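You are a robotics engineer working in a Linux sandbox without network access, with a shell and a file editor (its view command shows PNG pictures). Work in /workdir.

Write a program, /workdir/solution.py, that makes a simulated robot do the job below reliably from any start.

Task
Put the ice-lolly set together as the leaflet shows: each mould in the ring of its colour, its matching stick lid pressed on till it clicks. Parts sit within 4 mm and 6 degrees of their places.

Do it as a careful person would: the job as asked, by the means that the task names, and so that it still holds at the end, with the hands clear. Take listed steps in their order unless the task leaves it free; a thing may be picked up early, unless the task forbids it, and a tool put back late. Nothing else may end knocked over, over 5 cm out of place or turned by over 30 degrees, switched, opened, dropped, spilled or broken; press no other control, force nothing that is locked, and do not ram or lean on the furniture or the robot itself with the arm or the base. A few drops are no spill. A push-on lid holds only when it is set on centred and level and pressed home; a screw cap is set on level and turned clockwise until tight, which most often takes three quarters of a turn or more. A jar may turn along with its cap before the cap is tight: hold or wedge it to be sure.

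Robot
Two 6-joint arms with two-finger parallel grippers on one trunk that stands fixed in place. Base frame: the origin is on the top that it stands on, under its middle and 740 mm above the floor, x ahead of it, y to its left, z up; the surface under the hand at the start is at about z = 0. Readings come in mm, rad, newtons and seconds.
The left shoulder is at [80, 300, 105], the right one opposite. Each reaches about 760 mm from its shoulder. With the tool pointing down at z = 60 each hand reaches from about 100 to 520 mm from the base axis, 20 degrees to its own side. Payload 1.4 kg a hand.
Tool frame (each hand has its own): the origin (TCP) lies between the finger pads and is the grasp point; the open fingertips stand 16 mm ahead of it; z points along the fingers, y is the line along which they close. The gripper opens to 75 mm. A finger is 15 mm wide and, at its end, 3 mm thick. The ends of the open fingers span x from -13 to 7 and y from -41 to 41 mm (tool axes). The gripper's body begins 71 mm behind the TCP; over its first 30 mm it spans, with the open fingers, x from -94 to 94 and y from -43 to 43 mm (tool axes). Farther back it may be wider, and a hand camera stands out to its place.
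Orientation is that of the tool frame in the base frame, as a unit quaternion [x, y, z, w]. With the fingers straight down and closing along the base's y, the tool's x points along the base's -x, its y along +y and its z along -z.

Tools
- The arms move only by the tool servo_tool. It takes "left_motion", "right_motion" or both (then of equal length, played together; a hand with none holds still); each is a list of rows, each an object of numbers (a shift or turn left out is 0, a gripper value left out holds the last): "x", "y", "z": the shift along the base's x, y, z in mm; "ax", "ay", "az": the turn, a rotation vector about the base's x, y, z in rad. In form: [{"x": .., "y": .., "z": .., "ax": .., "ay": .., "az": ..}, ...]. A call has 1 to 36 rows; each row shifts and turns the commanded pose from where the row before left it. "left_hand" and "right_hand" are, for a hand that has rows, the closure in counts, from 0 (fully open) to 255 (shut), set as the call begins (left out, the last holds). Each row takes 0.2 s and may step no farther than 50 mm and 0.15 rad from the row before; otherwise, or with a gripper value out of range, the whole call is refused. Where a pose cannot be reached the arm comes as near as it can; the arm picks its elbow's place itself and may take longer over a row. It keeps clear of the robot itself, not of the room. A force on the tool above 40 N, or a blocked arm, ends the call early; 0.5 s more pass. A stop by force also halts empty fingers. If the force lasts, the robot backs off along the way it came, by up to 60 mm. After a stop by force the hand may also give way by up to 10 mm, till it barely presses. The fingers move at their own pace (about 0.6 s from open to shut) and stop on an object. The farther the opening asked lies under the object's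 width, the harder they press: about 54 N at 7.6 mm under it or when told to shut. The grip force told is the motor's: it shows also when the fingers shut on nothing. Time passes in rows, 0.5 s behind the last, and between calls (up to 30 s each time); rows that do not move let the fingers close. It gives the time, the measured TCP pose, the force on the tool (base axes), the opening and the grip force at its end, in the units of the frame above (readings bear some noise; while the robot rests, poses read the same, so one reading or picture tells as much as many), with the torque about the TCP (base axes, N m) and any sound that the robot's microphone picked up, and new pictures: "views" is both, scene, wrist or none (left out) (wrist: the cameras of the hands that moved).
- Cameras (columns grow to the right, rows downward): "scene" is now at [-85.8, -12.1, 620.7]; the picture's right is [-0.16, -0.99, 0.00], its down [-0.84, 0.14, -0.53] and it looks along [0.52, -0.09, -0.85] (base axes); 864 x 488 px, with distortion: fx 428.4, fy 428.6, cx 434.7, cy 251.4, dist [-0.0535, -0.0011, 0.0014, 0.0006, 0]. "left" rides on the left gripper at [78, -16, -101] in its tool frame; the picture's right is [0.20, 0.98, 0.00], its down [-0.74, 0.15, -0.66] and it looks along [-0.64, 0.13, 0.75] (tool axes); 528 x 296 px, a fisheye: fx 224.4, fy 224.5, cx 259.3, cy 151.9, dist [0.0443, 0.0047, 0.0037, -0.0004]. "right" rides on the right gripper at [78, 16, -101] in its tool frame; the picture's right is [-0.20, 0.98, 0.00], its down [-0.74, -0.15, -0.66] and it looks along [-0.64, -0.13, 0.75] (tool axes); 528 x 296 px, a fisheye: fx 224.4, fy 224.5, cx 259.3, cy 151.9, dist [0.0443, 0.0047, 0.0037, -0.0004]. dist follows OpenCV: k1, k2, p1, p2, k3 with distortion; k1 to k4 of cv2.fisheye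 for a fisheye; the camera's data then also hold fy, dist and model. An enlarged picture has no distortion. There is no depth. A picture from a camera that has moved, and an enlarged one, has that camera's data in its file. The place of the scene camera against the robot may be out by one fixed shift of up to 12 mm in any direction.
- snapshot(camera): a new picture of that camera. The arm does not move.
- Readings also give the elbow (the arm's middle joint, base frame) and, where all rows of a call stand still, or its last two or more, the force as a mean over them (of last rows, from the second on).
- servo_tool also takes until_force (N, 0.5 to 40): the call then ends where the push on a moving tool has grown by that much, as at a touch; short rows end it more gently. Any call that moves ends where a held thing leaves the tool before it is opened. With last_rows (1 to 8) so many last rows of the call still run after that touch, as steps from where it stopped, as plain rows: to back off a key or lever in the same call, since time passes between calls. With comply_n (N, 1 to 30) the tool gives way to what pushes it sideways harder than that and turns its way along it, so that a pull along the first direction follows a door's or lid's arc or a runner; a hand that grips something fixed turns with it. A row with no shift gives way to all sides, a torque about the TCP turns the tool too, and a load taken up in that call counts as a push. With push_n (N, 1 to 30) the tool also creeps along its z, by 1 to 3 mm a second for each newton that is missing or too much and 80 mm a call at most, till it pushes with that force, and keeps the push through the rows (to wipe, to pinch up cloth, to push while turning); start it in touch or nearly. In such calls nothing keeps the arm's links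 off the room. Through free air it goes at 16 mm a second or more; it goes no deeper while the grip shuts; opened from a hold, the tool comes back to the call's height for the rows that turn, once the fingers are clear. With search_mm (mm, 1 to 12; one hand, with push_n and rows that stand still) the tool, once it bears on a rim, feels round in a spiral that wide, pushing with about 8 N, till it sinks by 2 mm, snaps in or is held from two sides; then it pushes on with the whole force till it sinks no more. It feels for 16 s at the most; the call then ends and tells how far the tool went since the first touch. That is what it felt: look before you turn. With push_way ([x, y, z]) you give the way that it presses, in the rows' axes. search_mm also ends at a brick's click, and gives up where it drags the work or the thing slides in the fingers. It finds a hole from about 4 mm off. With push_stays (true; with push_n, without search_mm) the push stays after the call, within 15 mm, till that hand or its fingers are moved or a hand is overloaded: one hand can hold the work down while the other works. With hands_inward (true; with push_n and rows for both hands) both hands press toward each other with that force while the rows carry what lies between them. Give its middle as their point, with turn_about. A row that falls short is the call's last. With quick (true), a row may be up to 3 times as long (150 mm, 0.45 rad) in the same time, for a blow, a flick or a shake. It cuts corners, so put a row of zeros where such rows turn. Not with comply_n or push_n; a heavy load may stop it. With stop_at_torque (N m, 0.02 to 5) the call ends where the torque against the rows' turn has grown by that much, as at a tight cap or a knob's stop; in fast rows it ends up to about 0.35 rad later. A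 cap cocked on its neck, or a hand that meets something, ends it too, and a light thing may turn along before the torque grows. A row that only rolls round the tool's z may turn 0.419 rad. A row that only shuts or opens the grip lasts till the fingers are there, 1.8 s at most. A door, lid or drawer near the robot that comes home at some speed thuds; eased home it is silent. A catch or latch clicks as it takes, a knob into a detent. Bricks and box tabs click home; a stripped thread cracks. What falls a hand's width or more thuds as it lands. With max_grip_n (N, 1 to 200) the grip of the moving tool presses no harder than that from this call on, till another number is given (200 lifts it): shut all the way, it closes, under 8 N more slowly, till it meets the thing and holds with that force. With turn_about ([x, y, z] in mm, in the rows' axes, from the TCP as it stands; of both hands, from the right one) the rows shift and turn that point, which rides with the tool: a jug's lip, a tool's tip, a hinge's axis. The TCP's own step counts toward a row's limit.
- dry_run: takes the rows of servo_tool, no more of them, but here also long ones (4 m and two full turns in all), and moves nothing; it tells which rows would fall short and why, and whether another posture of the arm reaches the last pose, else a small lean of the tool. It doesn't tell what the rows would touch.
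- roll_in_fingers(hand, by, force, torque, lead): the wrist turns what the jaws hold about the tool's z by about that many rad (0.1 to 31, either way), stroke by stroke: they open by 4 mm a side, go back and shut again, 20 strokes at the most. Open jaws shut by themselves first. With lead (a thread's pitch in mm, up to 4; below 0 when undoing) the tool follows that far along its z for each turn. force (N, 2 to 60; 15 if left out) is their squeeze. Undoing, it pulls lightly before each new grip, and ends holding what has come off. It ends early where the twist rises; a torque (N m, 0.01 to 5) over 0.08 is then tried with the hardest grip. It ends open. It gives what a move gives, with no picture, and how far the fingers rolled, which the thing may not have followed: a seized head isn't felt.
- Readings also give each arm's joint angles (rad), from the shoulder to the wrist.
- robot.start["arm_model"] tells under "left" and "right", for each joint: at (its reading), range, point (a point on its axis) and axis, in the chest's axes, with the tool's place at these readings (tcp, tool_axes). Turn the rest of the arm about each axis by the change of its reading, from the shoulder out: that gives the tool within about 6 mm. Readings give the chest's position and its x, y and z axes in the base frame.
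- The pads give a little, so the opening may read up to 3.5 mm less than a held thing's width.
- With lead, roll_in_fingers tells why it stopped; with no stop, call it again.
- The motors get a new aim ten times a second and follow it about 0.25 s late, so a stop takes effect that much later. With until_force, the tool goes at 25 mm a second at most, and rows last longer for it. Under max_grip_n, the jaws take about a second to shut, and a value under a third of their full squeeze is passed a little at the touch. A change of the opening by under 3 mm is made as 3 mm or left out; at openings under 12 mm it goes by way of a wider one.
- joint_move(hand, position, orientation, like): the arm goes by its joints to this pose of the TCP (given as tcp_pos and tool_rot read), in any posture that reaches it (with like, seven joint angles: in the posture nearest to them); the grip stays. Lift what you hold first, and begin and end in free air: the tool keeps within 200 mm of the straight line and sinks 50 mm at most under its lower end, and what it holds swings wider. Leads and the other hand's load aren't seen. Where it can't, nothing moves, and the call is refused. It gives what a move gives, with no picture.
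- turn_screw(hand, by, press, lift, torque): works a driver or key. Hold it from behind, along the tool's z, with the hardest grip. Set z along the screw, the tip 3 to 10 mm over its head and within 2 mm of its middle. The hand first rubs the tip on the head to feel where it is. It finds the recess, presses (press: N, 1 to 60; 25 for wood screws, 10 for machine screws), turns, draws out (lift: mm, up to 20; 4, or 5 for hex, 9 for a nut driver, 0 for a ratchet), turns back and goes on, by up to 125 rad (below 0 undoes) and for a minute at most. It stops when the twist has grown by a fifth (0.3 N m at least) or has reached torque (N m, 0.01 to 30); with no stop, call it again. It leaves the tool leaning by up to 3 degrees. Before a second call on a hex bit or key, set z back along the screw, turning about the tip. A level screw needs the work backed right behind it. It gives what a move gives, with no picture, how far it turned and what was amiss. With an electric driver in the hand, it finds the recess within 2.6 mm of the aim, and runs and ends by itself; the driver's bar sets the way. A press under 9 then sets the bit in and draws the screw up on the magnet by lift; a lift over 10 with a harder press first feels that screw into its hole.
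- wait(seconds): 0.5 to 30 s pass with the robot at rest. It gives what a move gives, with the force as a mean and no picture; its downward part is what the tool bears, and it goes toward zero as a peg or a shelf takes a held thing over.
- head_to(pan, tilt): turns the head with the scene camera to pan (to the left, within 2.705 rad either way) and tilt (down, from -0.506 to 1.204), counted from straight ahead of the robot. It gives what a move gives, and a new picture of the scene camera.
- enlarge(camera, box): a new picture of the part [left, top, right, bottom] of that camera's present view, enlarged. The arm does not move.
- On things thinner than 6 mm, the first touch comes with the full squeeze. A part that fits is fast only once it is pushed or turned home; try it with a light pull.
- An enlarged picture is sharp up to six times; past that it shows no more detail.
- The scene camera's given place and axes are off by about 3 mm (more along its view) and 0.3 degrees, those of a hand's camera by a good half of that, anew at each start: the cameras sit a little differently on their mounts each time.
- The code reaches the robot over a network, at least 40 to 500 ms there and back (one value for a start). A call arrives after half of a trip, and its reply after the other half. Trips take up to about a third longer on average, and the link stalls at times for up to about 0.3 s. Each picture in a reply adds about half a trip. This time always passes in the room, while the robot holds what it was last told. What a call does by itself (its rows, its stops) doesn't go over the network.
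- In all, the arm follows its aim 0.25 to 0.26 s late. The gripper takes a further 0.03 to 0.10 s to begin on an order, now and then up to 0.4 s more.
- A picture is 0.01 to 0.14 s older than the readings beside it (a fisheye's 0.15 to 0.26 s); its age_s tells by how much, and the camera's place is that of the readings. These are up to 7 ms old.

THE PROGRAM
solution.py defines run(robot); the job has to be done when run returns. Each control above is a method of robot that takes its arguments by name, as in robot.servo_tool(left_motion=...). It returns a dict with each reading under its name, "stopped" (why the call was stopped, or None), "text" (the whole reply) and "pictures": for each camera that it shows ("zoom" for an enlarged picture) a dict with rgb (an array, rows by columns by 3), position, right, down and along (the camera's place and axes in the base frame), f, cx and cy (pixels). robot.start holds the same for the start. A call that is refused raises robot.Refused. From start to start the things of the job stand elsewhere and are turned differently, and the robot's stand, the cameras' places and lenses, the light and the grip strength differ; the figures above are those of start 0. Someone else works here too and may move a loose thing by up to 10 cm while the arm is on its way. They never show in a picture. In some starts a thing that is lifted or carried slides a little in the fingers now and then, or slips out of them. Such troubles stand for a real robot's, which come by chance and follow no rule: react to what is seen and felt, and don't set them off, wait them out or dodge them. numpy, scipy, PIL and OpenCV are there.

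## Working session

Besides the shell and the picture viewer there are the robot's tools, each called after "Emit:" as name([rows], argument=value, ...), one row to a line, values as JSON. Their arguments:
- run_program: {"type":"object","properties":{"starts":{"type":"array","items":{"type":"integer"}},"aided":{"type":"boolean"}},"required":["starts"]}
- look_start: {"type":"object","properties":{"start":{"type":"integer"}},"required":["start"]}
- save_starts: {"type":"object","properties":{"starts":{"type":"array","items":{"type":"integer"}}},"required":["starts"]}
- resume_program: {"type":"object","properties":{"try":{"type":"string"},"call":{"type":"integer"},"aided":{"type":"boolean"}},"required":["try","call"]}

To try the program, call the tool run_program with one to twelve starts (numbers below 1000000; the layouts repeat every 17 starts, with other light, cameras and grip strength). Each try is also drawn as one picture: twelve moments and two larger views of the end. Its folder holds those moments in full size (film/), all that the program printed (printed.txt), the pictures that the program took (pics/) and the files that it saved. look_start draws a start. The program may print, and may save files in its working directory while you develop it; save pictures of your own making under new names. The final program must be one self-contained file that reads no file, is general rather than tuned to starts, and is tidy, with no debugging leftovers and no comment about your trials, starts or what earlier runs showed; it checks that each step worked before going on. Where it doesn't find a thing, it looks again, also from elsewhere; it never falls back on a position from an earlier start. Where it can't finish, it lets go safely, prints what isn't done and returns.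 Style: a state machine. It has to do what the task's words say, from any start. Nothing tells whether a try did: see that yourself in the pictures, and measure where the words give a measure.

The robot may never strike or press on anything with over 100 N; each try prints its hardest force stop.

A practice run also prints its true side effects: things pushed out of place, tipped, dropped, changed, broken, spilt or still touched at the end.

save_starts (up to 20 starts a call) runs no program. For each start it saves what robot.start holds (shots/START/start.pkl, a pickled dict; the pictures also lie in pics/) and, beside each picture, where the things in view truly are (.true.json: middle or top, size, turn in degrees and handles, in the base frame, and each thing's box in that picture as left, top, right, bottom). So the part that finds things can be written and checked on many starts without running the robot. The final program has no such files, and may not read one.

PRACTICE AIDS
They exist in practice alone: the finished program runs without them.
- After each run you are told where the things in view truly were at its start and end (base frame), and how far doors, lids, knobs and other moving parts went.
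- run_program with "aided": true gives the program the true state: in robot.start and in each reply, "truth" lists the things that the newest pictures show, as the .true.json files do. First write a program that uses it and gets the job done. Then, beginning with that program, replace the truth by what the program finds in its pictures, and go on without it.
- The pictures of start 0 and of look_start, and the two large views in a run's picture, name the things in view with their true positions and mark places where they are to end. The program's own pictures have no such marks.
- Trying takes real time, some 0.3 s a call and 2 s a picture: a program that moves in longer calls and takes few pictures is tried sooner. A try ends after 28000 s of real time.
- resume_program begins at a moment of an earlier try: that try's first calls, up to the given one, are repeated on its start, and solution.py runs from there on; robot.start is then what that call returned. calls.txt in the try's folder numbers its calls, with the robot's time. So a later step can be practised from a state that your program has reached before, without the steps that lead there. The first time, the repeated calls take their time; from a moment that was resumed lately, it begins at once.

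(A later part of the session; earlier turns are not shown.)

```bash
cd /workdir && cat src/p7_*.py
```

```text
# ---------------------------------------------------------------------------
# The job
# ---------------------------------------------------------------------------

# The leaflet's steps, each a kind of part and the colours that it may take in any order.
STEPS = [("plate", (None,))] + [(kind, row) for kind in ("mould", "lid") for row in (COLOURS[:3], COLOURS[3:])]
PARTS = [(kind, colour) for kind, colours in STEPS for colour in colours]
RACKS = (("mould rack", 1), ("lid rack", -1))
PRESS_FORCES = (7, 13, 18, 24, 30)
HEAD = {"pan": -0.12, "tilt": 0.97}
HEAD_ASIDE = ({"pan": -0.9, "tilt": 1.05}, {"pan": 0.75, "tilt": 1.05})
IN_HAND = (4, 4, 4, 0.15, 0.15, 0.15)
LEVEL = (4, 4, 2, 0.004, 0.004, 0.02)
STILL = (4, 4, 2, 0.004, 0.004, 0.06)
WHOLE_SET = (4, 4, 3, 0.004, 0.004, 0.006)
IN_RING = (0.7, 0.7, 1.0, 0.2, 0.2, 0.02)
PARTLY, PLAINLY = 0.18, 0.4     # the shares of an outline that have to fit a half hidden and a free part
RING_DEPTH = 44.0       # how far under its mouth a seated mould passes through its ring
EMPTY_GAP = 3.5         # fingers that have shut further than this hold nothing
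SQUASH = 0.88           # the share of its width that is left of a lid which gives in the grip
MOST_TROUBLES, MOST_LOOKS, MOST_CARRIES = 45, 14, 15


def carried(tool, old, new, round_part):
    """The tool pose that follows a part from one pose to another; a round part's turn about its axis is left out."""
    turn = turn_from_to(old[:3, 2], new[:3, 2]) if round_part else rotvec(new @ inv(old))
    return shifted(turned(tool, turn, old[:3, 3]), new[:3, 3] - old[:3, 3])


def extent(members, margin):
    """Points that bound the members with a margin."""
    corners = np.vstack([points for _, shape, T in members for points in shape.corners(T, 8)])
    return np.vstack([corners + margin * way for way in np.vstack([np.eye(3), -np.eye(3)])])


class Job:
    """The state machine. Each state is a method that returns the next one."""

    def __init__(self, robot):
        self.robot = robot
        self.arms = [Arm(robot, hand) for hand in HANDS]
        self.things = [Thing("robot", HERE)]
        self.planner = Planner(self.arms, self.things)
        self.white = self.lens = None
        self.level = HERE
        self.part = self.seat = self.arm = self.take = self.put = self.hold = None
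        self.to_seat = False
        self.had_plate = False      # the plate has been seated on the stand
        self.audit_due = False      # parts of the set may have been disturbed since they were measured
        self.clicked = set()        # the colours whose lids have clicked home
        self.way_back = []          # tool poses that lead the working hand back into free space
        self.visited = []           # postures from which a hand has looked since the last carry
        self.unseen = NOTHING       # places where a missing part may still be
        self.troubles = self.searches = self.retries = 0
        self.carries = dict.fromkeys(PARTS, 0)

    def run(self, state):
        while state:
            try:
                state = state()
            except Exception as trouble:
                print(f"{state.__name__}: {trouble}")
                self.troubles += 1
                beyond = self.troubles - MOST_TROUBLES
                state = self.recover if beyond < 0 else self.give_up if beyond < 3 else self.report

    # What is known

    def known(self, kind, colour=None):
        return next((thing for thing in self.things if (thing.kind, thing.colour) == (kind, colour)), None)

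    def note(self, thing):
        if thing:
            self.things[:] = [other for other in self.things if other.name != thing.name] + [thing]

    def seat_of(self, kind, colour):
        plate = self.known("plate")
        on_plate = kind != "plate" and plate and plate.seated
        plate_T = plate.T if on_plate else self.known("stand").T @ pose(PLATE_TOP * EZ)
        return plate_T if kind == "plate" else plate_T @ pose((*RINGS[colour], MOULD_TOP - PLATE_TOP))

    def in_ring(self, part):
        """Whether a mould, open or closed, is in its ring, upright or not."""
        plate = self.known("plate")
        return (bool(plate) and plate.seated and (part.kind == "mould" or part.colour in self.clicked)
                and alike(part.T, self.seat_of("mould", part.colour), 25, 0.45))

    def set_before(self, last):
        """The members of the set as it will stand up to the end of that part's step, without the part."""
        count = 1 + next(k for k, (kind, colours) in enumerate(STEPS) if kind == last.kind and last.colour in colours)
        return members_of([Thing(kind, self.seat_of(kind, colour), colour) for kind, colours in STEPS[:count]
                           for colour in colours if (kind, colour) != (last.kind, last.colour)])

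    def undone(self):
        return [name for name in PARTS if not (self.known(*name) and self.known(*name).seated)]

    def loose(self):
        """The parts that are still to be seated and have not been given up, in the leaflet's order."""
        return [self.known(*name) for name in self.undone() if self.known(*name) and self.carries[name] < MOST_CARRIES]

    def next_step(self):
        undone = self.undone()
        ready = [part for part in self.loose()
                 if {"plate": None, "mould": PARTS[0], "lid": ("mould", part.colour)}[part.kind] not in undone]
        steps = ([part for part in ready if part.kind == kind and part.colour in colours] for kind, colours in STEPS)
        return next(filter(None, steps), [])

    # Moving and looking

    def go(self, arm, q, margin=25.0):
        holding = arm is self.arm and self.hold is not None
        load = apply(self.hold, self.part.skin()) if holding else NOTHING
        arm.sweep(self.planner.space(arm, self.part if holding else None).travel(q, load, margin))
        if holding:
            self.part.T = arm.tool() @ self.hold

    def park(self, keep=None):
        for arm in self.arms:
            if arm is not keep and norm(arm.target - PARK) > 0.2:
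                self.go(arm, PARK)
                arm.anchor()

    def look_toward(self, points):
        """Takes a hand to a new posture that shows it the most of the points. Tells which hand and which points."""
        choices = []
        for arm in self.arms:
            q, sizes = self.planner.space(arm).lookouts(points, 30.0)
            novelty = np.min([np.ones(len(q))] + [norm(arm.camera(q)[:, :3, 3] - eye) / 150 for eye in self.visited], 0)
            choices += zip(sizes.sum(1) * novelty, [arm] * len(q), q, sizes > 0)
        _, arm, q, seen = max(choices, key=lambda choice: choice[0], default=(0, None, None, [False]))
        if not np.any(seen):
            return None, seen
        self.park(keep=arm)
        self.go(arm, q, 30.0)
        self.visited.append(arm.camera()[:3, 3])
        return arm, seen

    def hidden_places(self):
        """Points just over the table that the scene camera does not see well."""
        points = np.array(list(product(np.arange(20, 780, 40), np.arange(-780, 640, 40), [28.0])))
        obstacles = Obstacles(members_of(self.things) + [member for arm in self.arms for member in arm.members()])
        points = points[obstacles.clearance(points[:, None], 0.0, 12.0) >= 12]
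        lines = np.moveaxis(np.linspace(points, self.planner.eye, 50)[1:-12], 0, 1)
        return points[(obstacles.clearance(lines, 0.0, 10.0) < 10) | ~self.lens.shows(self.lens.project(points), 10)]

    def scene_view(self, picture):
        return View(picture, self.white, self.level @ camera_pose(picture))

    def scene_close_up(self, points):
        pixels = self.lens.project(points)
        half = np.clip((np.ptp(pixels, axis=0) / (16, 9)).max() * np.array([8, 4.5]), (96, 54), self.lens.size / 2)
        middle = np.clip((pixels.min(0) + pixels.max(0)) / 2, half, self.lens.size - half)
        box = [int(n) for n in np.r_[middle - half, middle + half]]
        return self.scene_view(self.robot.enlarge(camera="scene", box=box)["pictures"]["zoom"])

    def mosaic(self):
        width, height = self.lens.size
        tile = np.array([304, 171])
        corners = product(np.linspace(0, width - tile[0], 3), np.linspace(0, height - tile[1], 3))
        boxes = [[int(n) for n in (*corner, *(corner + tile))] for corner in corners]
        tiles = [self.robot.enlarge(camera="scene", box=box)["pictures"]["zoom"] for box in boxes]
        return self.scene_view(stitch(tiles))

    def assess(self, thing, view, slack, reach=12.0, least=PARTLY):
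        """The pose at which the view shows a thing that is expected nearby, and how well (0 if not well enough)."""
        others, floor = [other for other in self.things if other is not thing], -np.inf
        if thing.colour in self.clicked:
            thing = Thing("closed mould", thing.T, thing.colour)
            others = [other for other in others if other.colour != thing.colour]
        plate = self.known("plate")
        over_plate = plate and plate.seated and np.all(np.abs(apply(inv(plate.T), thing.middle())[:2]) < (110, 70))
        if thing.shape and over_plate:
            floor = PLATE_TOP       # the steel below mirrors the part
        fit = fit_thing(thing, view, slack, reach, others, floor, -RING_DEPTH * (slack is IN_RING))
        if fit.count < max(30, 0.3 * np.sum(fit.gap > -3)) or fit.share < least:
            return fit.T, 0.0
        if not thing.shape:
            return fit.T, fit.share
        sight = Sight(view, self.things, halo=int(3 * view.focal[0] / norm(thing.middle() - view.T[:3, 3])))
        shown, missing = sight.agreement(Thing(thing.kind, fit.T), view.mask(thing.colour))
        return fit.T, (missing < 0.3 * shown) * (shown - 2 * missing) * (0.3 + 0.7 * fit.share)

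    def measured(self, thing, view, slack, reach=12.0, least=PARTLY):
        T, merit = self.assess(thing, view, slack, reach, least)
        return T if merit > 0 else None

    def likeliest(self, thing, view, trials, least=PARTLY):
        """The best of several fits, each given as a pose to begin from, its slack, its reach and its weight."""
        before, results = thing.T, []
        for thing.T, slack, reach, weight in trials:
            T, merit = self.assess(thing, view, slack, reach, least)
            results.append((weight * merit, T))
        thing.T = before
        merit, T = max(results, key=lambda result: result[0])
        return T if merit > 0 else None

    def presumed(self, thing, view):
        """The pose of a thing that could not be measured, if the view does not speak against it."""
        if not Sight(view, self.things, halo=10).confirms(thing):
            raise Trouble(f"the {thing.name} is not where it was")
        return thing.T

    def found_again(self, part, view):
        """The pose of a loose part that does not fit where it was expected, looked for in all of the view."""
        sight = Sight(view, [thing for thing in self.things if thing is not part])
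        found = part.shape and part.colour not in self.clicked and sight.find_parts(part.colour, [part.kind])
        return found[0].T if found else self.presumed(part, view)

    def locate(self, thing, view, slack, within=np.inf):
        T = self.measured(thing, view, slack)
        return T if T is not None and apart(T, thing.T)[0] < within else self.presumed(thing, view)

    def ring_in(self, view):
        """The present part's seat, as the view shows the plate."""
        plate = self.known("plate")
        return self.locate(plate, view, LEVEL) @ inv(plate.T) @ self.seat

    def mouth_in(self, view, mould):
        """A seated mould's pose as a hand's view shows it.

        From close beside it, its glossy rim mirrors its neighbours, so the whole set is fitted instead.
        """
        T = self.locate(mould, view, LEVEL, within=8)
        if view.T[2, 3] > MOULD_TOP + 38:
            return T
        members = members_of([Thing("closed mould" if thing.colour in self.clicked else "mould", thing.T, thing.colour)
                              for thing in self.things if thing.kind == "mould" and thing.seated])
        outlines = outlines_near(members, view, 8, self.part.placed(), PLATE_TOP + 3)
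        body = [(colour, shape, inv(mould.T) @ T) for colour, shape, T in members]
        return fit_body(body, mould.T, outlines, WHOLE_SET, (5, 3, 2, 1.5, 1.2, 1, 1)).T

    def judge(self, part, view):
        """Measures a part in a view of the scene camera and notes if it is seated. Tells if it was made out."""
        plate, stand, upright = self.known("plate"), self.known("stand"), self.in_ring(part)
        if upright:
            T = self.measured(plate, view, LEVEL)
            plate.T = plate.T if T is None else pose(T[:3, 3] * (1, 1, 0) + PLATE_TOP * EZ, yaw_of(T) * EZ)
            part.T = self.seat_of(part.kind, part.colour)
        T = self.measured(part, view, IN_RING, 21) if upright else self.measured(part, view, NEARBY, least=PLAINLY)
        if T is None:
            return False
        if part is plate:
            part.seated = bool(stand) and np.all(np.less(apart(self.seat_of("plate", None), T), (3.5, 0.035)))
            self.had_plate |= part.seated
        else:
            part.seated = upright and alike(part.T, T, 4.0, rad(3.5 if part.colour in self.clicked else 4.5))
        part.T, part.sure = part.T if upright and part.seated else T, True
        self.join(part)
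        return True

    def join(self, part):
        """Keeps a lid that has clicked home and its mould together."""
        if part.colour in self.clicked:
            for kind, seated in (("lid", part.seated), ("mould", self.in_ring(part))):
                other = self.known(kind, part.colour) or Thing(kind, part.T, part.colour)
                other.T, other.seated = part.T, seated
                self.note(other)

    def find_missing(self, view):
        """Finds the things that are not known, and returns the parts among them."""
        before = list(self.things)
        if not self.known("plate"):
            self.note(find_plate(view))
        plate = self.known("plate")
        if plate and plate not in before and abs(plate.T[2, 3] - PLATE_TOP) < 5 and plate.T[2, 2] > 0.998:
            plate.seated = self.had_plate
            if plate.seated:
                self.note(Thing("stand", flat_pose(*plate.T[:2, 3], 0, yaw_of(plate.T))))
        if not self.known("stand"):
            self.note(find_stand(view))
            held = self.held()
            if self.known("stand"):     # parts may rest on it otherwise than was thought
                self.things[:] = [thing for thing in self.things if thing is held or not self.crowds_set(thing, 5)]
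        sight = Sight(view, self.things)
        for colour in COLOURS:
            kinds = KINDS[:1] if colour in self.clicked else KINDS
            for part in sight.find_parts(colour, [kind for kind in kinds if not self.known(kind, colour)]):
                self.note(part)
                self.join(part)
< truncated lines 282-397 >
....r_[PARK[0], raised[1:]], PARK])
        picture = self.robot.head_to(**HEAD)["pictures"]["scene"]
        self.white = white_of(picture["rgb"])
        self.lens = self.scene_view(picture)
        view = self.mosaic()
        told = view.T
        view.T = levelling(view, list(filter(None, (find_rack(view, *rack) for rack in RACKS)))) @ view.T
        view.T = centring(view) @ view.T
        self.level = view.T @ inv(told)
        self.lens.T = self.level @ self.lens.T
        self.planner.eye = view.T[:3, 3]
        self.note(find_table(view))
        self.take_stock(view)
        return self.calibrate

    def calibrate(self):
        """Shows each hand's camera the things on its side of the table from several postures."""
        points = np.array([apply(T, shape.height.max() * EZ) for thing in self.things if thing.sure
                           for colour, shape, T in thing.placed() if colour in COLOURS])
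        for arm in self.arms:
            self.park(keep=arm)
            own = points[np.argsort(norm(points - ARM_BASE[arm.hand] - 300 * EX))[:6 if arm.hand == "left" else 12]]
            while not arm.calibrated():
                margin = 30 + arm.doubt
                q, seen = self.planner.space(arm).lookouts(own, margin)
                novelty = np.min([norm((q - old) * (1.5, 1.5, 1.5, 1, 1, 0.6)) for old in arm.postures or [PARK]], 0)
                worth = np.minimum(seen.sum(1), 5) * np.minimum(novelty, 1.5 if arm.postures else 0.1)
                arm.postures.append(q[worth.argmax()])
                self.go(arm, arm.postures[-1], margin)
                miss = arm.learn(arm.look(), self.things, arm.doubt)
                if miss is not None:
                    arm.doubt = np.clip(max(1.5 * miss, 0.6 * arm.doubt), 7, 32)
        return self.check

    def check(self):
        """Makes sure with the scene camera that everything is where it is believed to be."""
        self.park()
        sight = Sight(self.scene_view(self.robot.snapshot(camera="scene")["pictures"]["scene"]), self.things)
        return self.choose if all(sight.confirms(thing) for thing in self.things if thing.sure) else self.survey

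    def audit(self):
        """Measures each mould in the set anew, with its lid if it has one."""
        self.park()
        self.audit_due = False
        for part in [thing for thing in self.things if thing.kind == "mould" and thing.seated]:
            self.judge(part, self.scene_close_up(extent(part.placed(), 35)))
        return self.check

    def survey(self):
        self.park()
        self.take_stock(self.mosaic())
        return self.choose

    def search(self):
        """Looks for missing things, first with the head turned aside, then with the hands' cameras."""
        self.searches += 1
        stand = self.known("stand")
        if self.searches <= len(HEAD_ASIDE):
            self.park()
            self.robot.head_to(**HEAD_ASIDE[self.searches - 1])
            view = self.mosaic()
            self.robot.head_to(**HEAD)
            self.unseen = self.hidden_places()
            self.unseen = self.unseen[~(view.shows(view.project(self.unseen), 30) & (self.unseen[:, 0] > 200)
                                        & ~self.lens.shows(self.lens.project(self.unseen), 10))]
        else:
            arm, seen = self.look_toward(self.unseen)
            if not arm:
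                self.searches = MOST_LOOKS
                return self.survey
            view, self.unseen = arm.look(), self.unseen[~seen]
        self.find_missing(view)
        return self.choose if self.known("stand") is stand else self.survey

    def inspect(self):
        """Has a hand's camera look at a part that the scene camera has not made out."""
        part = self.part
        arm, _ = self.look_toward(apply(part.T, part.skin(30.0)))
        if not arm or len(self.visited) > 3 + self.searches:
            part.sure = True
            return self.choose
        arm.learn(arm.look(), self.things, 7.0)
        view = arm.look_closely(extent(part.placed(), 35))
        self.things.remove(part)
        self.find_missing(view)
        return self.choose

    def choose(self):
        """Decides what to do next: find, inspect, clear away or seat a part."""
        if self.audit_due:
            return self.audit
        if self.hold is not None:
            return self.carry if self.to_seat and self.known("stand") and self.part in self.next_step() else self.unload
        if not all(arm.calibrated() for arm in self.arms):
            return self.calibrate
        if self.known("stand") and all(self.known(*name) for name in PARTS):
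            self.searches = 0
        elif self.searches < MOST_LOOKS:
            return self.search
        step = self.next_step() if self.known("stand") else []
        if not step:
            return self.finish
        for part in self.loose():
            if not part.sure and (part in step or self.crowds_set(part)):
                self.part = part
                return self.inspect
        if self.clear_way(step) or self.adopt_step(step, DEAD_END_RISK) or self.make_room(step):
            return self.reach
        if self.adopt_step(step, WORST_RISK):
            return self.reach
        self.carries[step[0].kind, step[0].colour] += MOST_CARRIES / 3
        step[0].sure = not step[0].shape
        raise Trouble(f"no way to take the {step[0].name}")

    def reach(self):
        """Brings the open hand before the part and looks at it closely."""
        arm, part, take = self.arm, self.part, self.take
        self.park(keep=arm)
        self.planner.failed.append(take.tool)       # until it has worked
        arm.set_fingers(take.opening())
        self.go(arm, arm.solve(shifted(take.tool, take.empty[-1]))[0])
        arm.settle(5.0)
        arm.learn(arm.look(), self.things, 7.0)
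        view = arm.look_closely(extent(part.placed(), 14))
        part.sure = part.seated = part.cleared = False
        if self.in_ring(part):
            T = self.measured(part, view, LEANING, 21)
            part.T = self.presumed(part, view) if T is None else T
        else:
            T = self.likeliest(part, view, [(part.T, STILL, 12, 1.15), (part.T, NEARBY, 12, 1)], PLAINLY)
            part.T = self.found_again(part, view) if T is None else T
        if not alike(take.part_T, part.T, 30, 0.5):
            part.sure = True
            return self.check
        take.tool = carried(take.tool, take.part_T, part.T, part.shape)
        if not take.is_free():
            self.planner.failed.pop()
            part.sure = True
            return self.choose
        return self.approach

    def approach(self):
        """Moves the fingers in round or over the part."""
        arm, take = self.arm, self.take
        self.way_back = [shifted(take.tool, shift) for shift in take.empty]
        if arm.glide(*self.way_back[::-1], take.tool, touch=12) and apart(arm.tool(), take.tool)[0] > 4:
            raise Trouble(f"the hand met something on its way to the {self.part.name}")
        arm.settle()
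        return self.roll if take.stroke else self.grasp

    def roll(self):
        """Rolls the part out of its tight place under one finger. It has to be found again afterwards."""
        take = self.take
        self.things.remove(self.part)
        self.arm.glide(*[shifted(take.tool, shift) for shift in take.stroke], step=3.0)
        self.way_back = []
        self.arm.glide(*[shifted(take.tool, take.stroke[-1] + shift) for shift in take.loaded])
        return self.survey

    def grasp(self):
        """Takes the part and lifts it, unless it only has to be stood upright in its ring."""
        arm, part, take = self.arm, self.part, self.take
        arm.set_fingers(0)
        if not 0.85 * take.width - 2.5 < arm.gap <= take.width + 3.5:      # edges sink into the pads
            raise Trouble(f"the fingers closed to {arm.gap} mm on the {part.name}")
        arm.opening, arm.clicks, self.hold, self.way_back = take.width, 0, inv(take.tool) @ part.T, []
        if not self.put:
            self.hold = squared(self.hold)
        if self.to_seat and self.in_ring(part):
            self.put, self.way_back = take, [shifted(take.tool, shift) for shift in take.loaded]
            return self.seat_mould
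        arm.glide(*[shifted(take.tool, shift) for shift in take.loaded])
        self.measure_hold(must=False)
        self.planner.failed.pop()
        return self.carry

    def carry(self):
        """Takes the part to where it is to be put down, as it now lies in the hand."""
        arm, part = self.arm, self.part
        if self.to_seat:
            self.seat = self.put.part_T = self.seat_of(part.kind, part.colour)
        put = self.put and self.planner.stance_for(arm, part, self.hold, self.take.width, self.put.part_T, WORST_RISK)
        if not put:
            return self.unload
        self.put, planned = put, self.hold
        self.go(arm, arm.solve(shifted(put.tool, put.loaded[-1]))[0])
        self.measure_hold(must=self.to_seat)
        if not alike(self.hold, planned, 5, 0.1):
            return self.carry
        self.way_back = [shifted(put.tool, shift) for shift in put.loaded]
        if not self.to_seat:
            return self.lay_down
        return {"plate": self.seat_plate, "mould": self.seat_mould, "lid": self.seat_lid}[part.kind]

    def unload(self):
        """Finds a place where the part in the hand can be laid down."""
        self.to_seat = False
        self.put = self.planner.set_down(self.arm, self.part, self.hold, self.take.width, self.seat)
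        return self.carry if self.put else self.let_go

    def lay_down(self):
        arm, put = self.arm, self.put
        arm.learn(arm.look(), self.things, 7.0)
        tool = carried(put.tool, put.tool @ self.hold, put.part_T, self.part.shape)
        arm.settle()
        arm.glide(*[shifted(tool, shift) for shift in put.loaded[::-1]], shifted(tool, 0.5 * EZ), touch=7)
        if apart(arm.tool(), tool)[0] > 12:
            raise Trouble(f"the {self.part.name} met something on its way down")
        return self.release

    def seat_plate(self):
        """Lines the plate up with the pins as the scene camera sees both, and lowers it."""
        plate, target = self.part, self.seat
        holes = PIN_X * np.outer((-1, 1), EX)
        for _ in range(5):
            self.hover(target, 25)
            seen = self.locate(plate, self.scene_close_up(extent(plate.placed(), 10)), (5, 5, 0.3, 0.002, 0.002, 0.03))
            target = plate.T @ inv(seen) @ self.seat
            if norm((apply(seen, holes) - apply(self.seat, holes))[:, :2]).max() < 1.5:
                break
        self.lower(target, 1, 4.3, step=4, touch=14)
        self.measure_hold()
        if not alike(plate.T, target, 6, 0.05):
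            raise Trouble("the plate did not go down over the pins")
        return self.release

    def seat_mould(self):
        """Lines the mould up with its ring as the hand's camera sees both, and lowers it without pushing.

        Should its shoulder catch on the ring, it slides home once it is let go.
        """
        mould = self.part
        if not self.in_ring(mould):
            self.hover(self.seat, 54)
        target = self.ring_in(self.measure_hold([m for m in self.known("plate").placed() if m[0] == mould.colour]))
        self.hover(target, np.clip(mould.T[2, 3] - target[2, 3] + 5, 5, 47))
        self.lower(target, 2, 16, touch=7)
        return self.release

    def seat_lid(self):
        """Lines the lid up with its mould as the hand's camera sees both, and sets it in."""
        mould = self.known("mould", self.part.colour)
        self.hover(mould.T, 32 if self.retries == 1 else 60)
        target = self.mouth_in(self.measure_hold(mould.placed()), mould)
        self.hover(target, 13)
        self.lower(target, 0, 4.3, step=3, touch=14)
        return self.press

    def press(self):
        """Presses the lid straight down, harder and harder, until it clicks or slides off."""
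        arm, lid, start = self.arm, self.part, self.arm.tool()
        for before, force in zip((0,) + PRESS_FORCES, PRESS_FORCES):
            arm.push(lid.T[:3, 3], before, force)
            if arm.clicks or arm.force[2] > 28 or norm((arm.tool() - start)[:2, 3]) > 7.5:
                break
        arm.push(lid.T[:3, 3], force, 0)
        if not arm.clicks:
            raise Trouble(f"the {lid.name} did not click")
        return self.release

    def release(self):
        arm, part = self.arm, self.part
        if arm.clicks and part.kind == "lid":
            self.clicked.add(part.colour)
        tool = arm.tool(arm.target)
        part.T = self.seat if self.to_seat else self.put.part_T
        self.hold, self.way_back = None, [shifted(tool, shift) for shift in self.put.empty]
        arm.set_fingers(self.put.opening())
        arm.glide(*self.way_back)
        self.way_back = []
        return self.verify

    def verify(self):
        """Measures with the scene camera where the part has come to rest."""
        self.park()
        made_out = self.judge(self.part, self.scene_close_up(extent(self.part.placed(), 15)))
        self.audit_due = not self.loose()
        return self.check if made_out else self.survey

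    def recover(self):
        """Backs away. A part that is still in the hand gets two more tries and is then laid down."""
        self.audit_due = True
        for arm in self.arms:
            arm.retreat()
        if self.held() and self.part.kind == "lid" and (self.arm.clicks or self.part.colour in self.clicked):
            return self.release
        way_back, self.way_back = self.way_back, []
        if way_back:
            if not self.held():
                self.arm.set_fingers(self.take.opening())
            self.arm.glide(*way_back)
        if not self.held():
            return self.survey
        self.retries += 1
        return self.check if self.retries <= 2 else self.unload if self.retries <= 4 else self.let_go

    def let_go(self):
        """Lowers the part in the hand straight down until it rests on something, and leaves it there."""
        arm, tool = self.arm, self.arm.tool()
        drop = apply(tool @ self.hold, self.part.skin())[:, 2].min()
        drops = [d for d in np.linspace(0, drop, 30) if along(arm, tool, [-d * EZ])[1].min() > 0]
        arm.glide(shifted(tool, -max(drops, default=0.0) * EZ), touch=5)
        self.things.remove(self.part)
        self.hold = None
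        arm.set_fingers(arm.gap + SPARE_OPENING)
        arm.glide(tool)
        return self.survey if self.troubles < MOST_TROUBLES else self.finish

    def give_up(self):
        return self.let_go if self.held() else self.finish

    def finish(self):
        self.park()
        return self.report

    def report(self):
        for kind, colour in self.undone():
            print(f"not done: the {Thing(kind, HERE, colour).name} is not in its place")
        return None


def run(robot):
    job = Job(robot)
    job.run(job.begin)
```

```bash
cd /workdir && sed -n 278,400p src/p7_job.py
```

```text
            kinds = KINDS[:1] if colour in self.clicked else KINDS
            for part in sight.find_parts(colour, [kind for kind in kinds if not self.known(kind, colour)]):
                self.note(part)
                self.join(part)
        return [thing for thing in self.things if thing not in before and thing.shape]

    def take_stock(self, view):
        """Forgets what the view contradicts and finds what is missing."""
        furniture = [find_leaflet(view), find_basket(view), *(find_rack(view, *rack) for rack in RACKS)]
        certain = furniture + [self.held()]
        for thing in certain:
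            self.note(thing)
        stand = self.known("stand")
        if stand and is_bare(stand, self.things):
            fit = fit_stand(view, stand.T)
            stand.T = fit.T if fit.count > 80 else stand.T
        sight = Sight(view, self.things)
        self.things[:] = [thing for thing in self.things if thing in certain or sight.confirms(thing)]
        for colour in self.clicked:
            if not all(self.known(kind, colour) for kind in KINDS):
                self.things[:] = [thing for thing in self.things if thing.colour != colour]
        if self.part in self.things and not (self.part.sure or self.held() or self.judge(self.part, view)):
            self.things.remove(self.part)
        for part in self.find_missing(view):
            if self.in_ring(part):
                self.judge(part, view)

    def held(self):
        """The part in the hand, if any. One that has left the fingers is forgotten."""
        if self.hold is not None and self.arm.gap < EMPTY_GAP:
            self.things.remove(self.part)
            self.hold = None
        return None if self.hold is None else self.part

    def measure_hold(self, also=(), must=True):
        """Finds how the part lies in the hand, where it may have slid, and returns the view."""
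        arm, part = self.arm, self.part
        if not self.held():
            raise Trouble(f"the {part.name} is no longer in the hand")
        part.T = arm.tool() @ self.hold
        view = arm.look_closely(extent(part.placed() + list(also), 10))
        squashed = part.kind == "lid" and arm.gap < self.take.width - 2.2
        T = self.likeliest(part, view.stretched(arm.tool(), 1 / SQUASH) if squashed else view,
                           [(arm.tool() @ spin(1, turn) @ self.hold, IN_HAND, reach, weight)
                            for turn, reach, weight in ((0, 8, 1.15), (0, 21, 1), (0.3, 21, 1), (-0.3, 21, 1))])
        if T is not None:
            part.T, self.hold = T, inv(arm.tool()) @ T
        elif must:
            raise Trouble(f"the {part.name} cannot be made out in the hand")
        return view

    def bring(self, T, height, **options):
        """Moves the held part to that height over a pose. Tells if it touched something."""
        tool = self.arm.tool(self.arm.target)
        touched = self.arm.glide(carried(tool, tool @ self.hold, shifted(T, height * EZ), self.part.shape), **options)
        self.part.T = self.arm.tool() @ self.hold
        return touched

    def hover(self, T, height):
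        self.bring(T, height)
        self.arm.settle()
        self.part.T = self.arm.tool() @ self.hold

    def lower(self, T, height, leeway, **options):
        """Lowers the held part to that height over a pose and makes sure that it has not landed on something."""
        self.bring(T, height, **options)
        short = self.part.T[:3, 3] - T[:3, 3] - height * EZ
        if short[2] > leeway or norm(short[:2]) > 8:
            raise Trouble(f"the {self.part.name} did not go down into its place")

    # Choosing a carry

    def adopt(self, part, plan):
        """Makes a carry of a part the present one, if the plan finds one."""
        seat = self.seat_of(part.kind, part.colour)
        move = plan(seat)
        if move:
            self.part, self.seat, self.take, self.put, self.arm = part, seat, move.take, move.put, move.take.arm
            self.to_seat, self.retries, self.visited = bool(move.put) and move.put.part_T is seat, 0, []
            self.carries[part.kind, part.colour] += 1
        return move

    def adopt_step(self, step, limit):
        """Adopts a carry that brings one of the step's parts to its seat, or nearer to it."""
        return any(self.adopt(part, lambda seat: self.planner.to_seat(part, seat, limit)) for part in step)

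    def crowds_set(self, part, distance=110.0):
        """Whether any of a mould or lid is within that distance of the stand, seen from above."""
        spots = apply(part.T, part.skin(14.0)) * (1, 1, 0) + 8 * EZ if part.shape else NOTHING
        return len(spots) and Obstacles(self.known("stand").placed()[:1]).clearance(spots, 0.0, distance) < distance

    def clear_way(self, step):
        """Adopts a carry that moves a later part away before the growing set shuts it in."""
        planner = self.planner
        for part in self.loose():
            if self.crowds_set(part) and not part.cleared and part is not step[0] and not self.in_ring(part):
                part.cleared, built = True, self.set_before(part)
                shut_in = (self.crowds_set(part, 5) or planner.pick_risk(part, built)
                           > min(planner.pick_risk(part), WORST_RISK) + 2 * REGRIP_RISK)
                if shut_in and self.adopt(part, lambda seat: planner.aside(part, seat, built)
                                          or planner.extricate(part, DEAD_END_RISK)):
                    return True
        return False

    def make_room(self, step):
        """Adopts a carry that moves a neighbour away from one of the step's parts."""
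        for part, other in product(step, self.loose()):
            if other is not part and other.shape and norm(other.middle() - part.middle()) < 160:
                room = [(None, Round([(150, 150), (0, 150)]), pose(part.middle() * (1, 1, 0)))]
                if self.adopt(other, lambda seat: self.planner.aside(other, seat, room + self.set_before(other))):
                    return True
        return False

    # States

    def begin(self):
        """Raises the arms out of the scene camera's sight, sets that camera true and finds everything."""
        for arm in self.arms:
            raised = arm.q - (0, 0.35, 0, 0, 0, 0)
            arm.sweep([raised, np.r_[PARK[0], raised[1:]], PARK])
        picture = self.robot.head_to(**HEAD)["pictures"]["scene"]
        self.white = white_of(picture["rgb"])
        self.lens = self.scene_view(picture)
```

```bash
cd /workdir && sed -n 195,396p src/p4_finding.py
```

```text
    """The plate, by the pair of coloured patches that best explains its other rings."""
    turns = np.linspace(0, 2 * np.pi, 12, endpoint=False)
    band = 23 * np.c_[np.cos(turns), np.sin(turns), 0 * turns]
    middles = {colour: [(p.min(0) + p.max(0)) / 2 for p in blobs(view.mask(colour), (view.focal[0] / 70) ** 2)[:4]]
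               for colour in COLOURS}
    best, most = None, 0.0
    for (first, second), z in product(combinations(COLOURS, 2), (12, PLATE_TOP)):
        step = np.subtract(RINGS[second], RINGS[first])
        for pixels in product(middles[first], middles[second]):
            a, b = view.on_level(pixels, z)
            if abs(norm(b - a) / norm(step) - 1) < 0.12:
                T = pose((a + b) / 2, EZ * (np.arctan2(*(b - a)[1::-1]) - np.arctan2(*step[::-1])))
                T = T @ pose((*-np.add(RINGS[first], RINGS[second]) / 2, 0))
                seen = sum(view.sample(view.mask(colour), view.project(apply(T, band + (*xy, 0)))[None]).mean()
                           for colour, xy in RINGS.items())
                if seen > most:
                    best, most = T, seen
    if most < 2.0:
        return None
    plate = Thing("plate", best)
    plate.T = fit_thing(plate, view, (15, 15, 25, 0.15, 0.15, 0.15)).T
    return plate


# ---------------------------------------------------------------------------
# Finding moulds and lids
# ---------------------------------------------------------------------------

AT_REST = (12, 12, 0.7, 0.012, 0.012, 0.3)
LEANING = (8, 8, 3, 0.25, 0.25, 0.25)
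NEARBY = (4, 4, 3, 0.04, 0.04, 0.12)


def surfaces(things):
    """The level faces that something can lie on."""
    return [(shape, T) for thing in things if thing.kind in ("table", "mould rack", "lid rack", "stand", "plate")
            for _, shape, T in thing.placed() if isinstance(shape, Box) and min(shape.half[:2]) > 50]


def resting_pose(kind, tilt, yaw):
    """A part's pose on a level face at z = 0, with its middle over the origin."""
    part = Thing(kind, spin(2, yaw) @ spin(1, rad(tilt)))
    return shifted(part.T, -np.r_[part.middle()[:2], part.shape.lowest(part.T)[2]])


def propped(T):
    """A lying part's pose if its low end rests on a board's edge."""
    return turned(T, 0.2 * np.sign(T[2, 2]) * unit(np.cross(EZ, T[:3, 2])), T[:3, 3])


RESTING = {kind: [resting_pose(kind, tilt, yaw) for tilt in tilts
                  for yaw in (np.arange(20) * np.pi / 10 if tilt % 180 else [0.0])]
           for kind, tilts in (("mould", (0, 73, 86.3, 180)), ("lid", (71, 112.4, 127)))}
SKINS = {kind: shape.skin(4.0) for kind, shape in SHAPES.items() if kind in KINDS}


def alike(A, B, distance, angle):
    """Whether two poses of a round part are nearly the same."""
    return norm(A[:3, 3] - B[:3, 3]) < distance and angle_between(A[:3, 2], B[:3, 2]) < angle


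class Sight:
    """A view with what is known to stand in it, to tell where a part should show and does not."""

    STRIDE = 4

    def __init__(self, view, things, halo=2):
        self.view, self.things = view, things
        grid = np.stack(np.meshgrid(*(np.arange(0, n, self.STRIDE) for n in view.size)), -1)
        rays = view.rays(grid)
        boxes = [(shape, T) for thing in things if thing.kind not in ("table", "robot")
                 for _, shape, T in thing.placed() if isinstance(shape, Box) and apply(T, shape.high)[2] > 20]
        depth = np.min([np.full(len(rays), 1e4)] + [box.ray_hit(T, view.T[:3, 3], rays) for box, T in boxes], 0)
        self.depth = cv2.erode(np.float32(depth.reshape(grid.shape[:2])), np.ones((2, 2)))
        self.furniture = Obstacles([member for thing in things if not thing.shape for member in thing.placed()])
        coloured = np.any([view.mask(colour) for colour in COLOURS], 0)
        hiding = coloured | (view.hsv[..., 2] < 0.3) & (view.mask("teal") == 0)
        self.bare = 1 - cv2.dilate(hiding.astype(np.uint8), np.ones((2 * halo + 1,) * 2))

    def missing(self, points, pixels):
        """Which points ought to be in plain sight where there is only background."""
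        view = self.view
        free = view.sample(self.depth, pixels / self.STRIDE) + 3 > norm(points - view.T[:3, 3])
        return free & view.shows(pixels) & (view.sample(self.bare, pixels) > 0)

    def unexplained(self, colour, slack=3.0):
        """The patches of a colour over the table that lie farther than slack (mm) from all known things."""
        view = self.view
        known = [member for thing in self.things for member in thing.placed() if member[0] == colour]
        mask = view.mask(colour) * (1 - view.covered(known, 1 + int(slack * view.focal[0] / view.T[2, 3] / 1.4)))
        paper = view.covered([member for thing in self.things if thing.kind == "leaflet" for member in thing.placed()])
        _, labels = cv2.connectedComponents(mask)
        rows, columns = np.nonzero(mask * (1 - paper))
        wanted = np.zeros(labels.max() + 1, np.uint8)
        if len(rows):
            top, T = surfaces(thing for thing in self.things if thing.kind == "table")[0]
            over_table = top.distance(apply(inv(T), view.on_level(np.c_[columns, rows], -15))) < -12
            wanted[labels[rows[over_table], columns[over_table]]] = 1
        return cv2.morphologyEx(wanted[labels], cv2.MORPH_OPEN, np.ones((2, 2)))

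    def agreement(self, part, mask):
        """How many pixels of the part show in the mask, and how many should but do not."""
        view = self.view
        patch, low = view.silhouette(part.placed())
        pixels = np.argwhere(patch)[::3, ::-1] + low
        if len(pixels) == 0:
            return 0.0, 0.0
        points = view.T[:3, 3] + (norm(part.middle() - view.T[:3, 3]) + 5) * view.rays(pixels)
        return 3.0 * mask[pixels[:, 1], pixels[:, 0]].sum(), 3.0 * self.missing(points[None], pixels[None]).sum()

    def confirms(self, thing):
        """Whether nothing in the view speaks against a thing being where it is believed to be."""
        if thing.shape:
            shown, missing = self.agreement(thing, self.view.mask(thing.colour))
            return missing <= 0.2 * shown + 0.1 * self.view.silhouette(thing.placed())[0].sum()
        if thing.kind == "plate":
            fit = fit_thing(thing, self.view, NEARBY, 8, self.things)
        elif thing.kind.endswith("rack"):
            fit = fit_thing(thing, self.view, ON_TABLE, 10)
        elif thing.kind == "stand" and is_bare(thing, self.things):
            fit = fit_stand(self.view, thing.T)
        else:
            return True
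        distance, angle = apart(fit.T, thing.T)
        return fit.count > 20 and fit.share > 0.35 and distance < 4 and angle < 0.04

    def unrest(self, part):
        """How far a part is sunk into the furniture or, if it lies on its side, how far its rim floats."""
        skin = SKINS[part.kind]
        gaps = self.furniture.clearance(apply(part.T, skin)[:, None], 0.0, 10.0)
        floating = gaps[np.hypot(skin[:, 0], skin[:, 1]) > 20].min() if abs(part.T[2, 2]) < 0.9 else 0.0
        return max(-gaps.min(), 0.6 * floating)

    def guesses(self, kind, patch, mask, count):
        """Distinct resting poses that put the most of a part on a patch and the least on background."""
        view, shape = self.view, SHAPES[kind]
        eye, ray = view.T[:3, 3], view.rays(patch.mean(0))[0]
        across = axial_pose(eye, ray)[:3, :2]
        cells = np.stack(np.meshgrid(*[np.arange(-52, 53) * 2.0] * 2), -1) @ across.T
        ranked = []
        for face, T in surfaces(self.things):
            level = apply(T, face.high * EZ)[2] + 22
            centre = view.on_level(patch.mean(0), level)[0]
            if level > eye[2] - 20 or face.distance(apply(inv(T), centre - 22 * EZ)) > 50:
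                continue
            pixels = view.project(centre + cells)
            feature = np.float32(view.sample(mask, pixels) - 0.8 * self.missing(centre + cells, pixels))
            for rest in RESTING[kind]:
                rest = shifted(rest, centre - 22 * EZ)
                stamp = np.zeros((61, 61), np.float32)
                for corners in shape.corners(rest, 12):
                    flat = (corners - eye) @ across / ((corners - eye) @ ray)[:, None] * norm(centre - eye)
                    cv2.fillConvexPoly(stamp, cv2.convexHull(np.int32(flat * 4 + 240)), 1.0, shift=3)
                _, score, _, (column, row) = cv2.minMaxLoc(cv2.matchTemplate(feature, stamp, cv2.TM_CCORR))
                place = view.on_level(pixels[row + 30, column + 30], level)[0]
                if np.all(np.abs(apply(inv(T), place) - face.middle)[:2] < face.half[:2] + 10):
                    score = score / norm(centre - eye) ** 2 * (1 if rest[2, 2] < 0.99 else 1.1)
                    ranked.append((score, shifted(rest, place - centre)))
        chosen = []
        for _, T in sorted(ranked, key=lambda item: -item[0]):
            if len(chosen) < count and not any(alike(T, C, 9, 0.6) for C in chosen):
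                chosen += islice((P for P in (T, propped(T)) if self.unrest(Thing(kind, P)) < 3.2), 1)
        if kind == "lid":
            seats = [thing.T @ pose((x, y, LID_RACK_TOP))
                     for thing in self.things if thing.kind == "lid rack" for x, y, _ in LID_HOLES]
            seats += [thing.T for thing in self.things if thing.kind == "mould"]
            chosen += [T for T in seats if norm(np.cross(T[:3, 3] - eye, ray)) < 30]
        return chosen

    def locate(self, kind, colour, mask):
        """The best explanation of some of the mask by a part, at rest or leaning on something, and its merit (mm2)."""
        results = [(0.0, None, 0.0)]
        for patch in blobs(mask, 30)[:4]:
            for T in self.guesses(kind, patch, mask, 6):
                for slack, weight in ((AT_REST, 1.0), (LEANING, 0.85)):
                    part = Thing(kind, T, colour)
                    fit = fit_thing(part, self.view, slack, 12, self.things)
                    T = part.T = fit.T
                    shown, missing = self.agreement(part, mask)
                    merit = weight * (shown - 2 * missing) * (0.3 + 0.7 * fit.share) / max(1, self.unrest(part) - 1.5)
                    results.append((merit, part, shown))
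                    if fit.share > 0.85 or merit < 0.2 * max(result[0] for result in results):
                        break
        merit, part, shown = max(results, key=lambda result: result[0])
        if part:
            rival = max(m for m, other, _ in results if other is None or not alike(other.T, part.T, 14, 0.35))
            pixel = (norm(part.middle() - self.view.T[:3, 3]) / self.view.focal[0]) ** 2
            part.sure = shown * pixel > 700 and merit > max(1.1 * rival, 0.55 * shown)
            merit *= pixel
        return part, merit

    def find_parts(self, colour, kinds):
        """Those of a colour's missing parts that the view shows."""
        mask, found, kinds = self.unexplained(colour), [], list(kinds)
        while kinds:
            part, merit = max((self.locate(kind, colour, mask) for kind in kinds), key=lambda result: result[1])
            if merit < 25:
                break
            found.append(part)
            kinds.remove(part.kind)
            mask = mask * (1 - self.view.covered(part.placed(), 3))
        return found
```

```bash
cd /workdir && ls runs/043_start138 | tr '\n' ' ' | cut -c1-2500; echo; grep -n "call 27[0-9]\|call 28[0-9]" runs/043_start138/log.txt | head; sed -n '/call 276/,/call 292/p' runs/043_start138/log.txt | cut -c1-200 | head -60
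```

```text
calls.txt cases.pkl end.json film film.png fit001.jpg fit002.jpg fit003.jpg fit004.jpg fit005.jpg fit006.jpg fit007.jpg fit008.jpg fit009.jpg fit010.jpg fit011.jpg fit012.jpg fit013.jpg fit014.jpg fit015.jpg fit016.jpg fit017.jpg fit018.jpg fit019.jpg fit020.jpg fit021.jpg fit022.jpg fit023.jpg fit024.jpg fit025.jpg fit026.jpg fit027.jpg fit028.jpg fit029.jpg fit030.jpg fit031.jpg fit032.jpg fit033.jpg fit034.jpg fit035.jpg fit036.jpg fit037.jpg fit038.jpg fit039.jpg fit040.jpg fit041.jpg fit042.jpg fit043.jpg fit044.jpg fit045.jpg fit046.jpg fit047.jpg fit048.jpg fit049.jpg fit050.jpg fit051.jpg fit052.jpg fit053.jpg fit054.jpg fit055.jpg fit056.jpg fit057.jpg fit058.jpg fit059.jpg fit060.jpg fit061.jpg fit062.jpg fit063.jpg fit064.jpg fit065.jpg fit066.jpg fit067.jpg fit068.jpg fit069.jpg fit070.jpg fit071.jpg fit072.jpg fit073.jpg fit074.jpg fit075.jpg fit076.jpg fit077.jpg fit078.jpg fit079.jpg fit080.jpg fit081.jpg fit082.jpg fit083.jpg fit084.jpg fit085.jpg fit086.jpg fit087.jpg fit088.jpg fit089.jpg fit090.jpg fit091.jpg fit092.jpg fit093.jpg fit094.jpg fit095.jpg fit096.jpg fit097.jpg fit098.jpg fit099.jpg fit100.jpg fit101.jpg fit102.jpg fit103.jpg fit104.jpg fit105.jpg fit106.jpg fit107.jpg fit108.jpg fit109.jpg fit110.jpg fit111.jpg fit112.jpg fit113.jpg fit114.jpg fit115.jpg fit116.jpg fit117.jpg fit118.jpg fit119.jpg fit120.jpg fit121.jpg fit122.jpg fit123.jpg fit124.jpg fit125.jpg fit126.jpg fit127.jpg fit128.jpg fit129.jpg fit130.jpg fit131.jpg fit132.jpg fit133.jpg fit134.jpg fit135.jpg fit136.jpg fit137.jpg fit138.jpg fit139.jpg fit140.jpg fit141.jpg fit142.jpg fit143.jpg fit144.jpg fit145.jpg fit146.jpg fit147.jpg fit148.jpg fit149.jpg fit150.jpg fit151.jpg fit152.jpg fit153.jpg fit154.jpg fit155.jpg fit156.jpg fit157.jpg fit158.jpg fit159.jpg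 fit160.jpg fit161.jpg fit162.jpg fit163.jpg fit164.jpg fit165.jpg fit166.jpg fit167.jpg fit168.jpg fit169.jpg fit170.jpg fit171.jpg fit172.jpg fit173.jpg fit174.jpg fit175.jpg fit176.jpg fit177.jpg fit178.jpg fit179.jpg fit180.jpg fit181.jpg fit182.jpg fit183.jpg fit184.jpg fit185.jpg fit186.jpg fit187.jpg fit188.jpg fit189.jpg fit190.jpg fit191.jpg fit192.jpg fit193.jpg fit194.jpg fit195.jpg fit196.jpg fit197.jpg fit198.jpg fit199.jpg fit200.jpg fit201.jpg fit202.jpg fit203.jpg fit204.jpg fit205.jpg fit206.jpg fit207.jpg fit208.jpg fit209.jpg fit210.jpg fit211.jpg fit212.jpg fit213.jpg fit214.jpg fit215.jpg fit216.jpg fit217.jpg fit218.jpg fit219.jpg fit220.jpg fit221.jpg fit222.jpg fit223.jpg fit2

393:> release yellow lid call 271
396:> verify yellow lid call 273
401:> check  call 275
402:> choose  call 276
404:> reach orange lid call 276
406:  MOVED blue stick lid [554.0, -152.0, 17.0] -> [504.0, -69.0, 24.0] t 112 call 278
407:  MOVED orange stick lid [488.0, -110.0, 24.0] -> [406.0, -84.0, 24.0] t 113 call 278
413:> check  call 281
416:> survey  call 283
> choose  call 276
  PLAN orange lid [ 488.2 -110.6   24. ] t112 right w43 lean -105 r1.4 to [ 260.2 -394.8   28.3] t71 ways at [-4.8  0.  -0.3] z [0.13, 0.02, -0.99] [[-5, -1, 40]] [[0, 0, 30]] [[0, 0, 30]] [[-12, -28,
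> reach orange lid call 276
   #277 t596.2 r set_fingers 4 {'right_hand': 41} off [ 2.7 -2.  -3.3] 1.7d F [0.2, 0.1, -0.2] gap 62.6
  MOVED blue stick lid [554.0, -152.0, 17.0] -> [504.0, -69.0, 24.0] t 112 call 278
  MOVED orange stick lid [488.0, -110.0, 24.0] -> [406.0, -84.0, 24.0] t 113 call 278
   #278 t603.3 r sweep 32  off [ 4.9 -2.9 -0.2] 1.0d F [-0.7, -0.9, -0.1] gap 62.6
   #279 t604.4 r settle 2  off [ 0.7 -1.1 -1.3] 0.9d F [0.9, 0.6, -0.3] gap 62.6
  fit88 learn right doubt 7 miss -1.0 marks +0 q [0.4 1.  0.7 1.5 0.  0.3] err [-0.  -0.5  0.6 -4.2  0.6 -2.4] [-14.3   3.4   0.4]
  fit89 reach[0] orange lid at [ 480.9 -111.6   20.9] t112.4 moved [0. 0. 0.] 0.0d n=0 share=0.00 REJECTED | vs truth [ 83.2 -26.6  -0. ] t112
  found orange lid [ 404.4 -107.6   43.3] t161 unsure
> check  call 281
   #282 t612.4 r sweep 32  off [ 1.6 -3.5 -2.9] 1.5d F [0.7, -0.3, -0.1] gap 62.6
  fit90 NOT CONFIRMED orange lid [ 404.4 -107.6   43.3] t161 (np.float64(0.0), np.float64(105.0))
> survey  call 283
  fit91 NOT CONFIRMED orange lid [ 404.4 -107.6   43.3] t161 (np.float64(0.0), np.float64(738.0))
  fit92 NOT CONFIRMED blue lid [ 554.3 -152.2   17.7] t71 (np.float64(0.0), np.float64(1698.0))
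  found orange lid [245.1 -84.9  29.7] t71 unsure
  found blue lid [503.8 -69.5  24. ] t112
> choose  call 292
```

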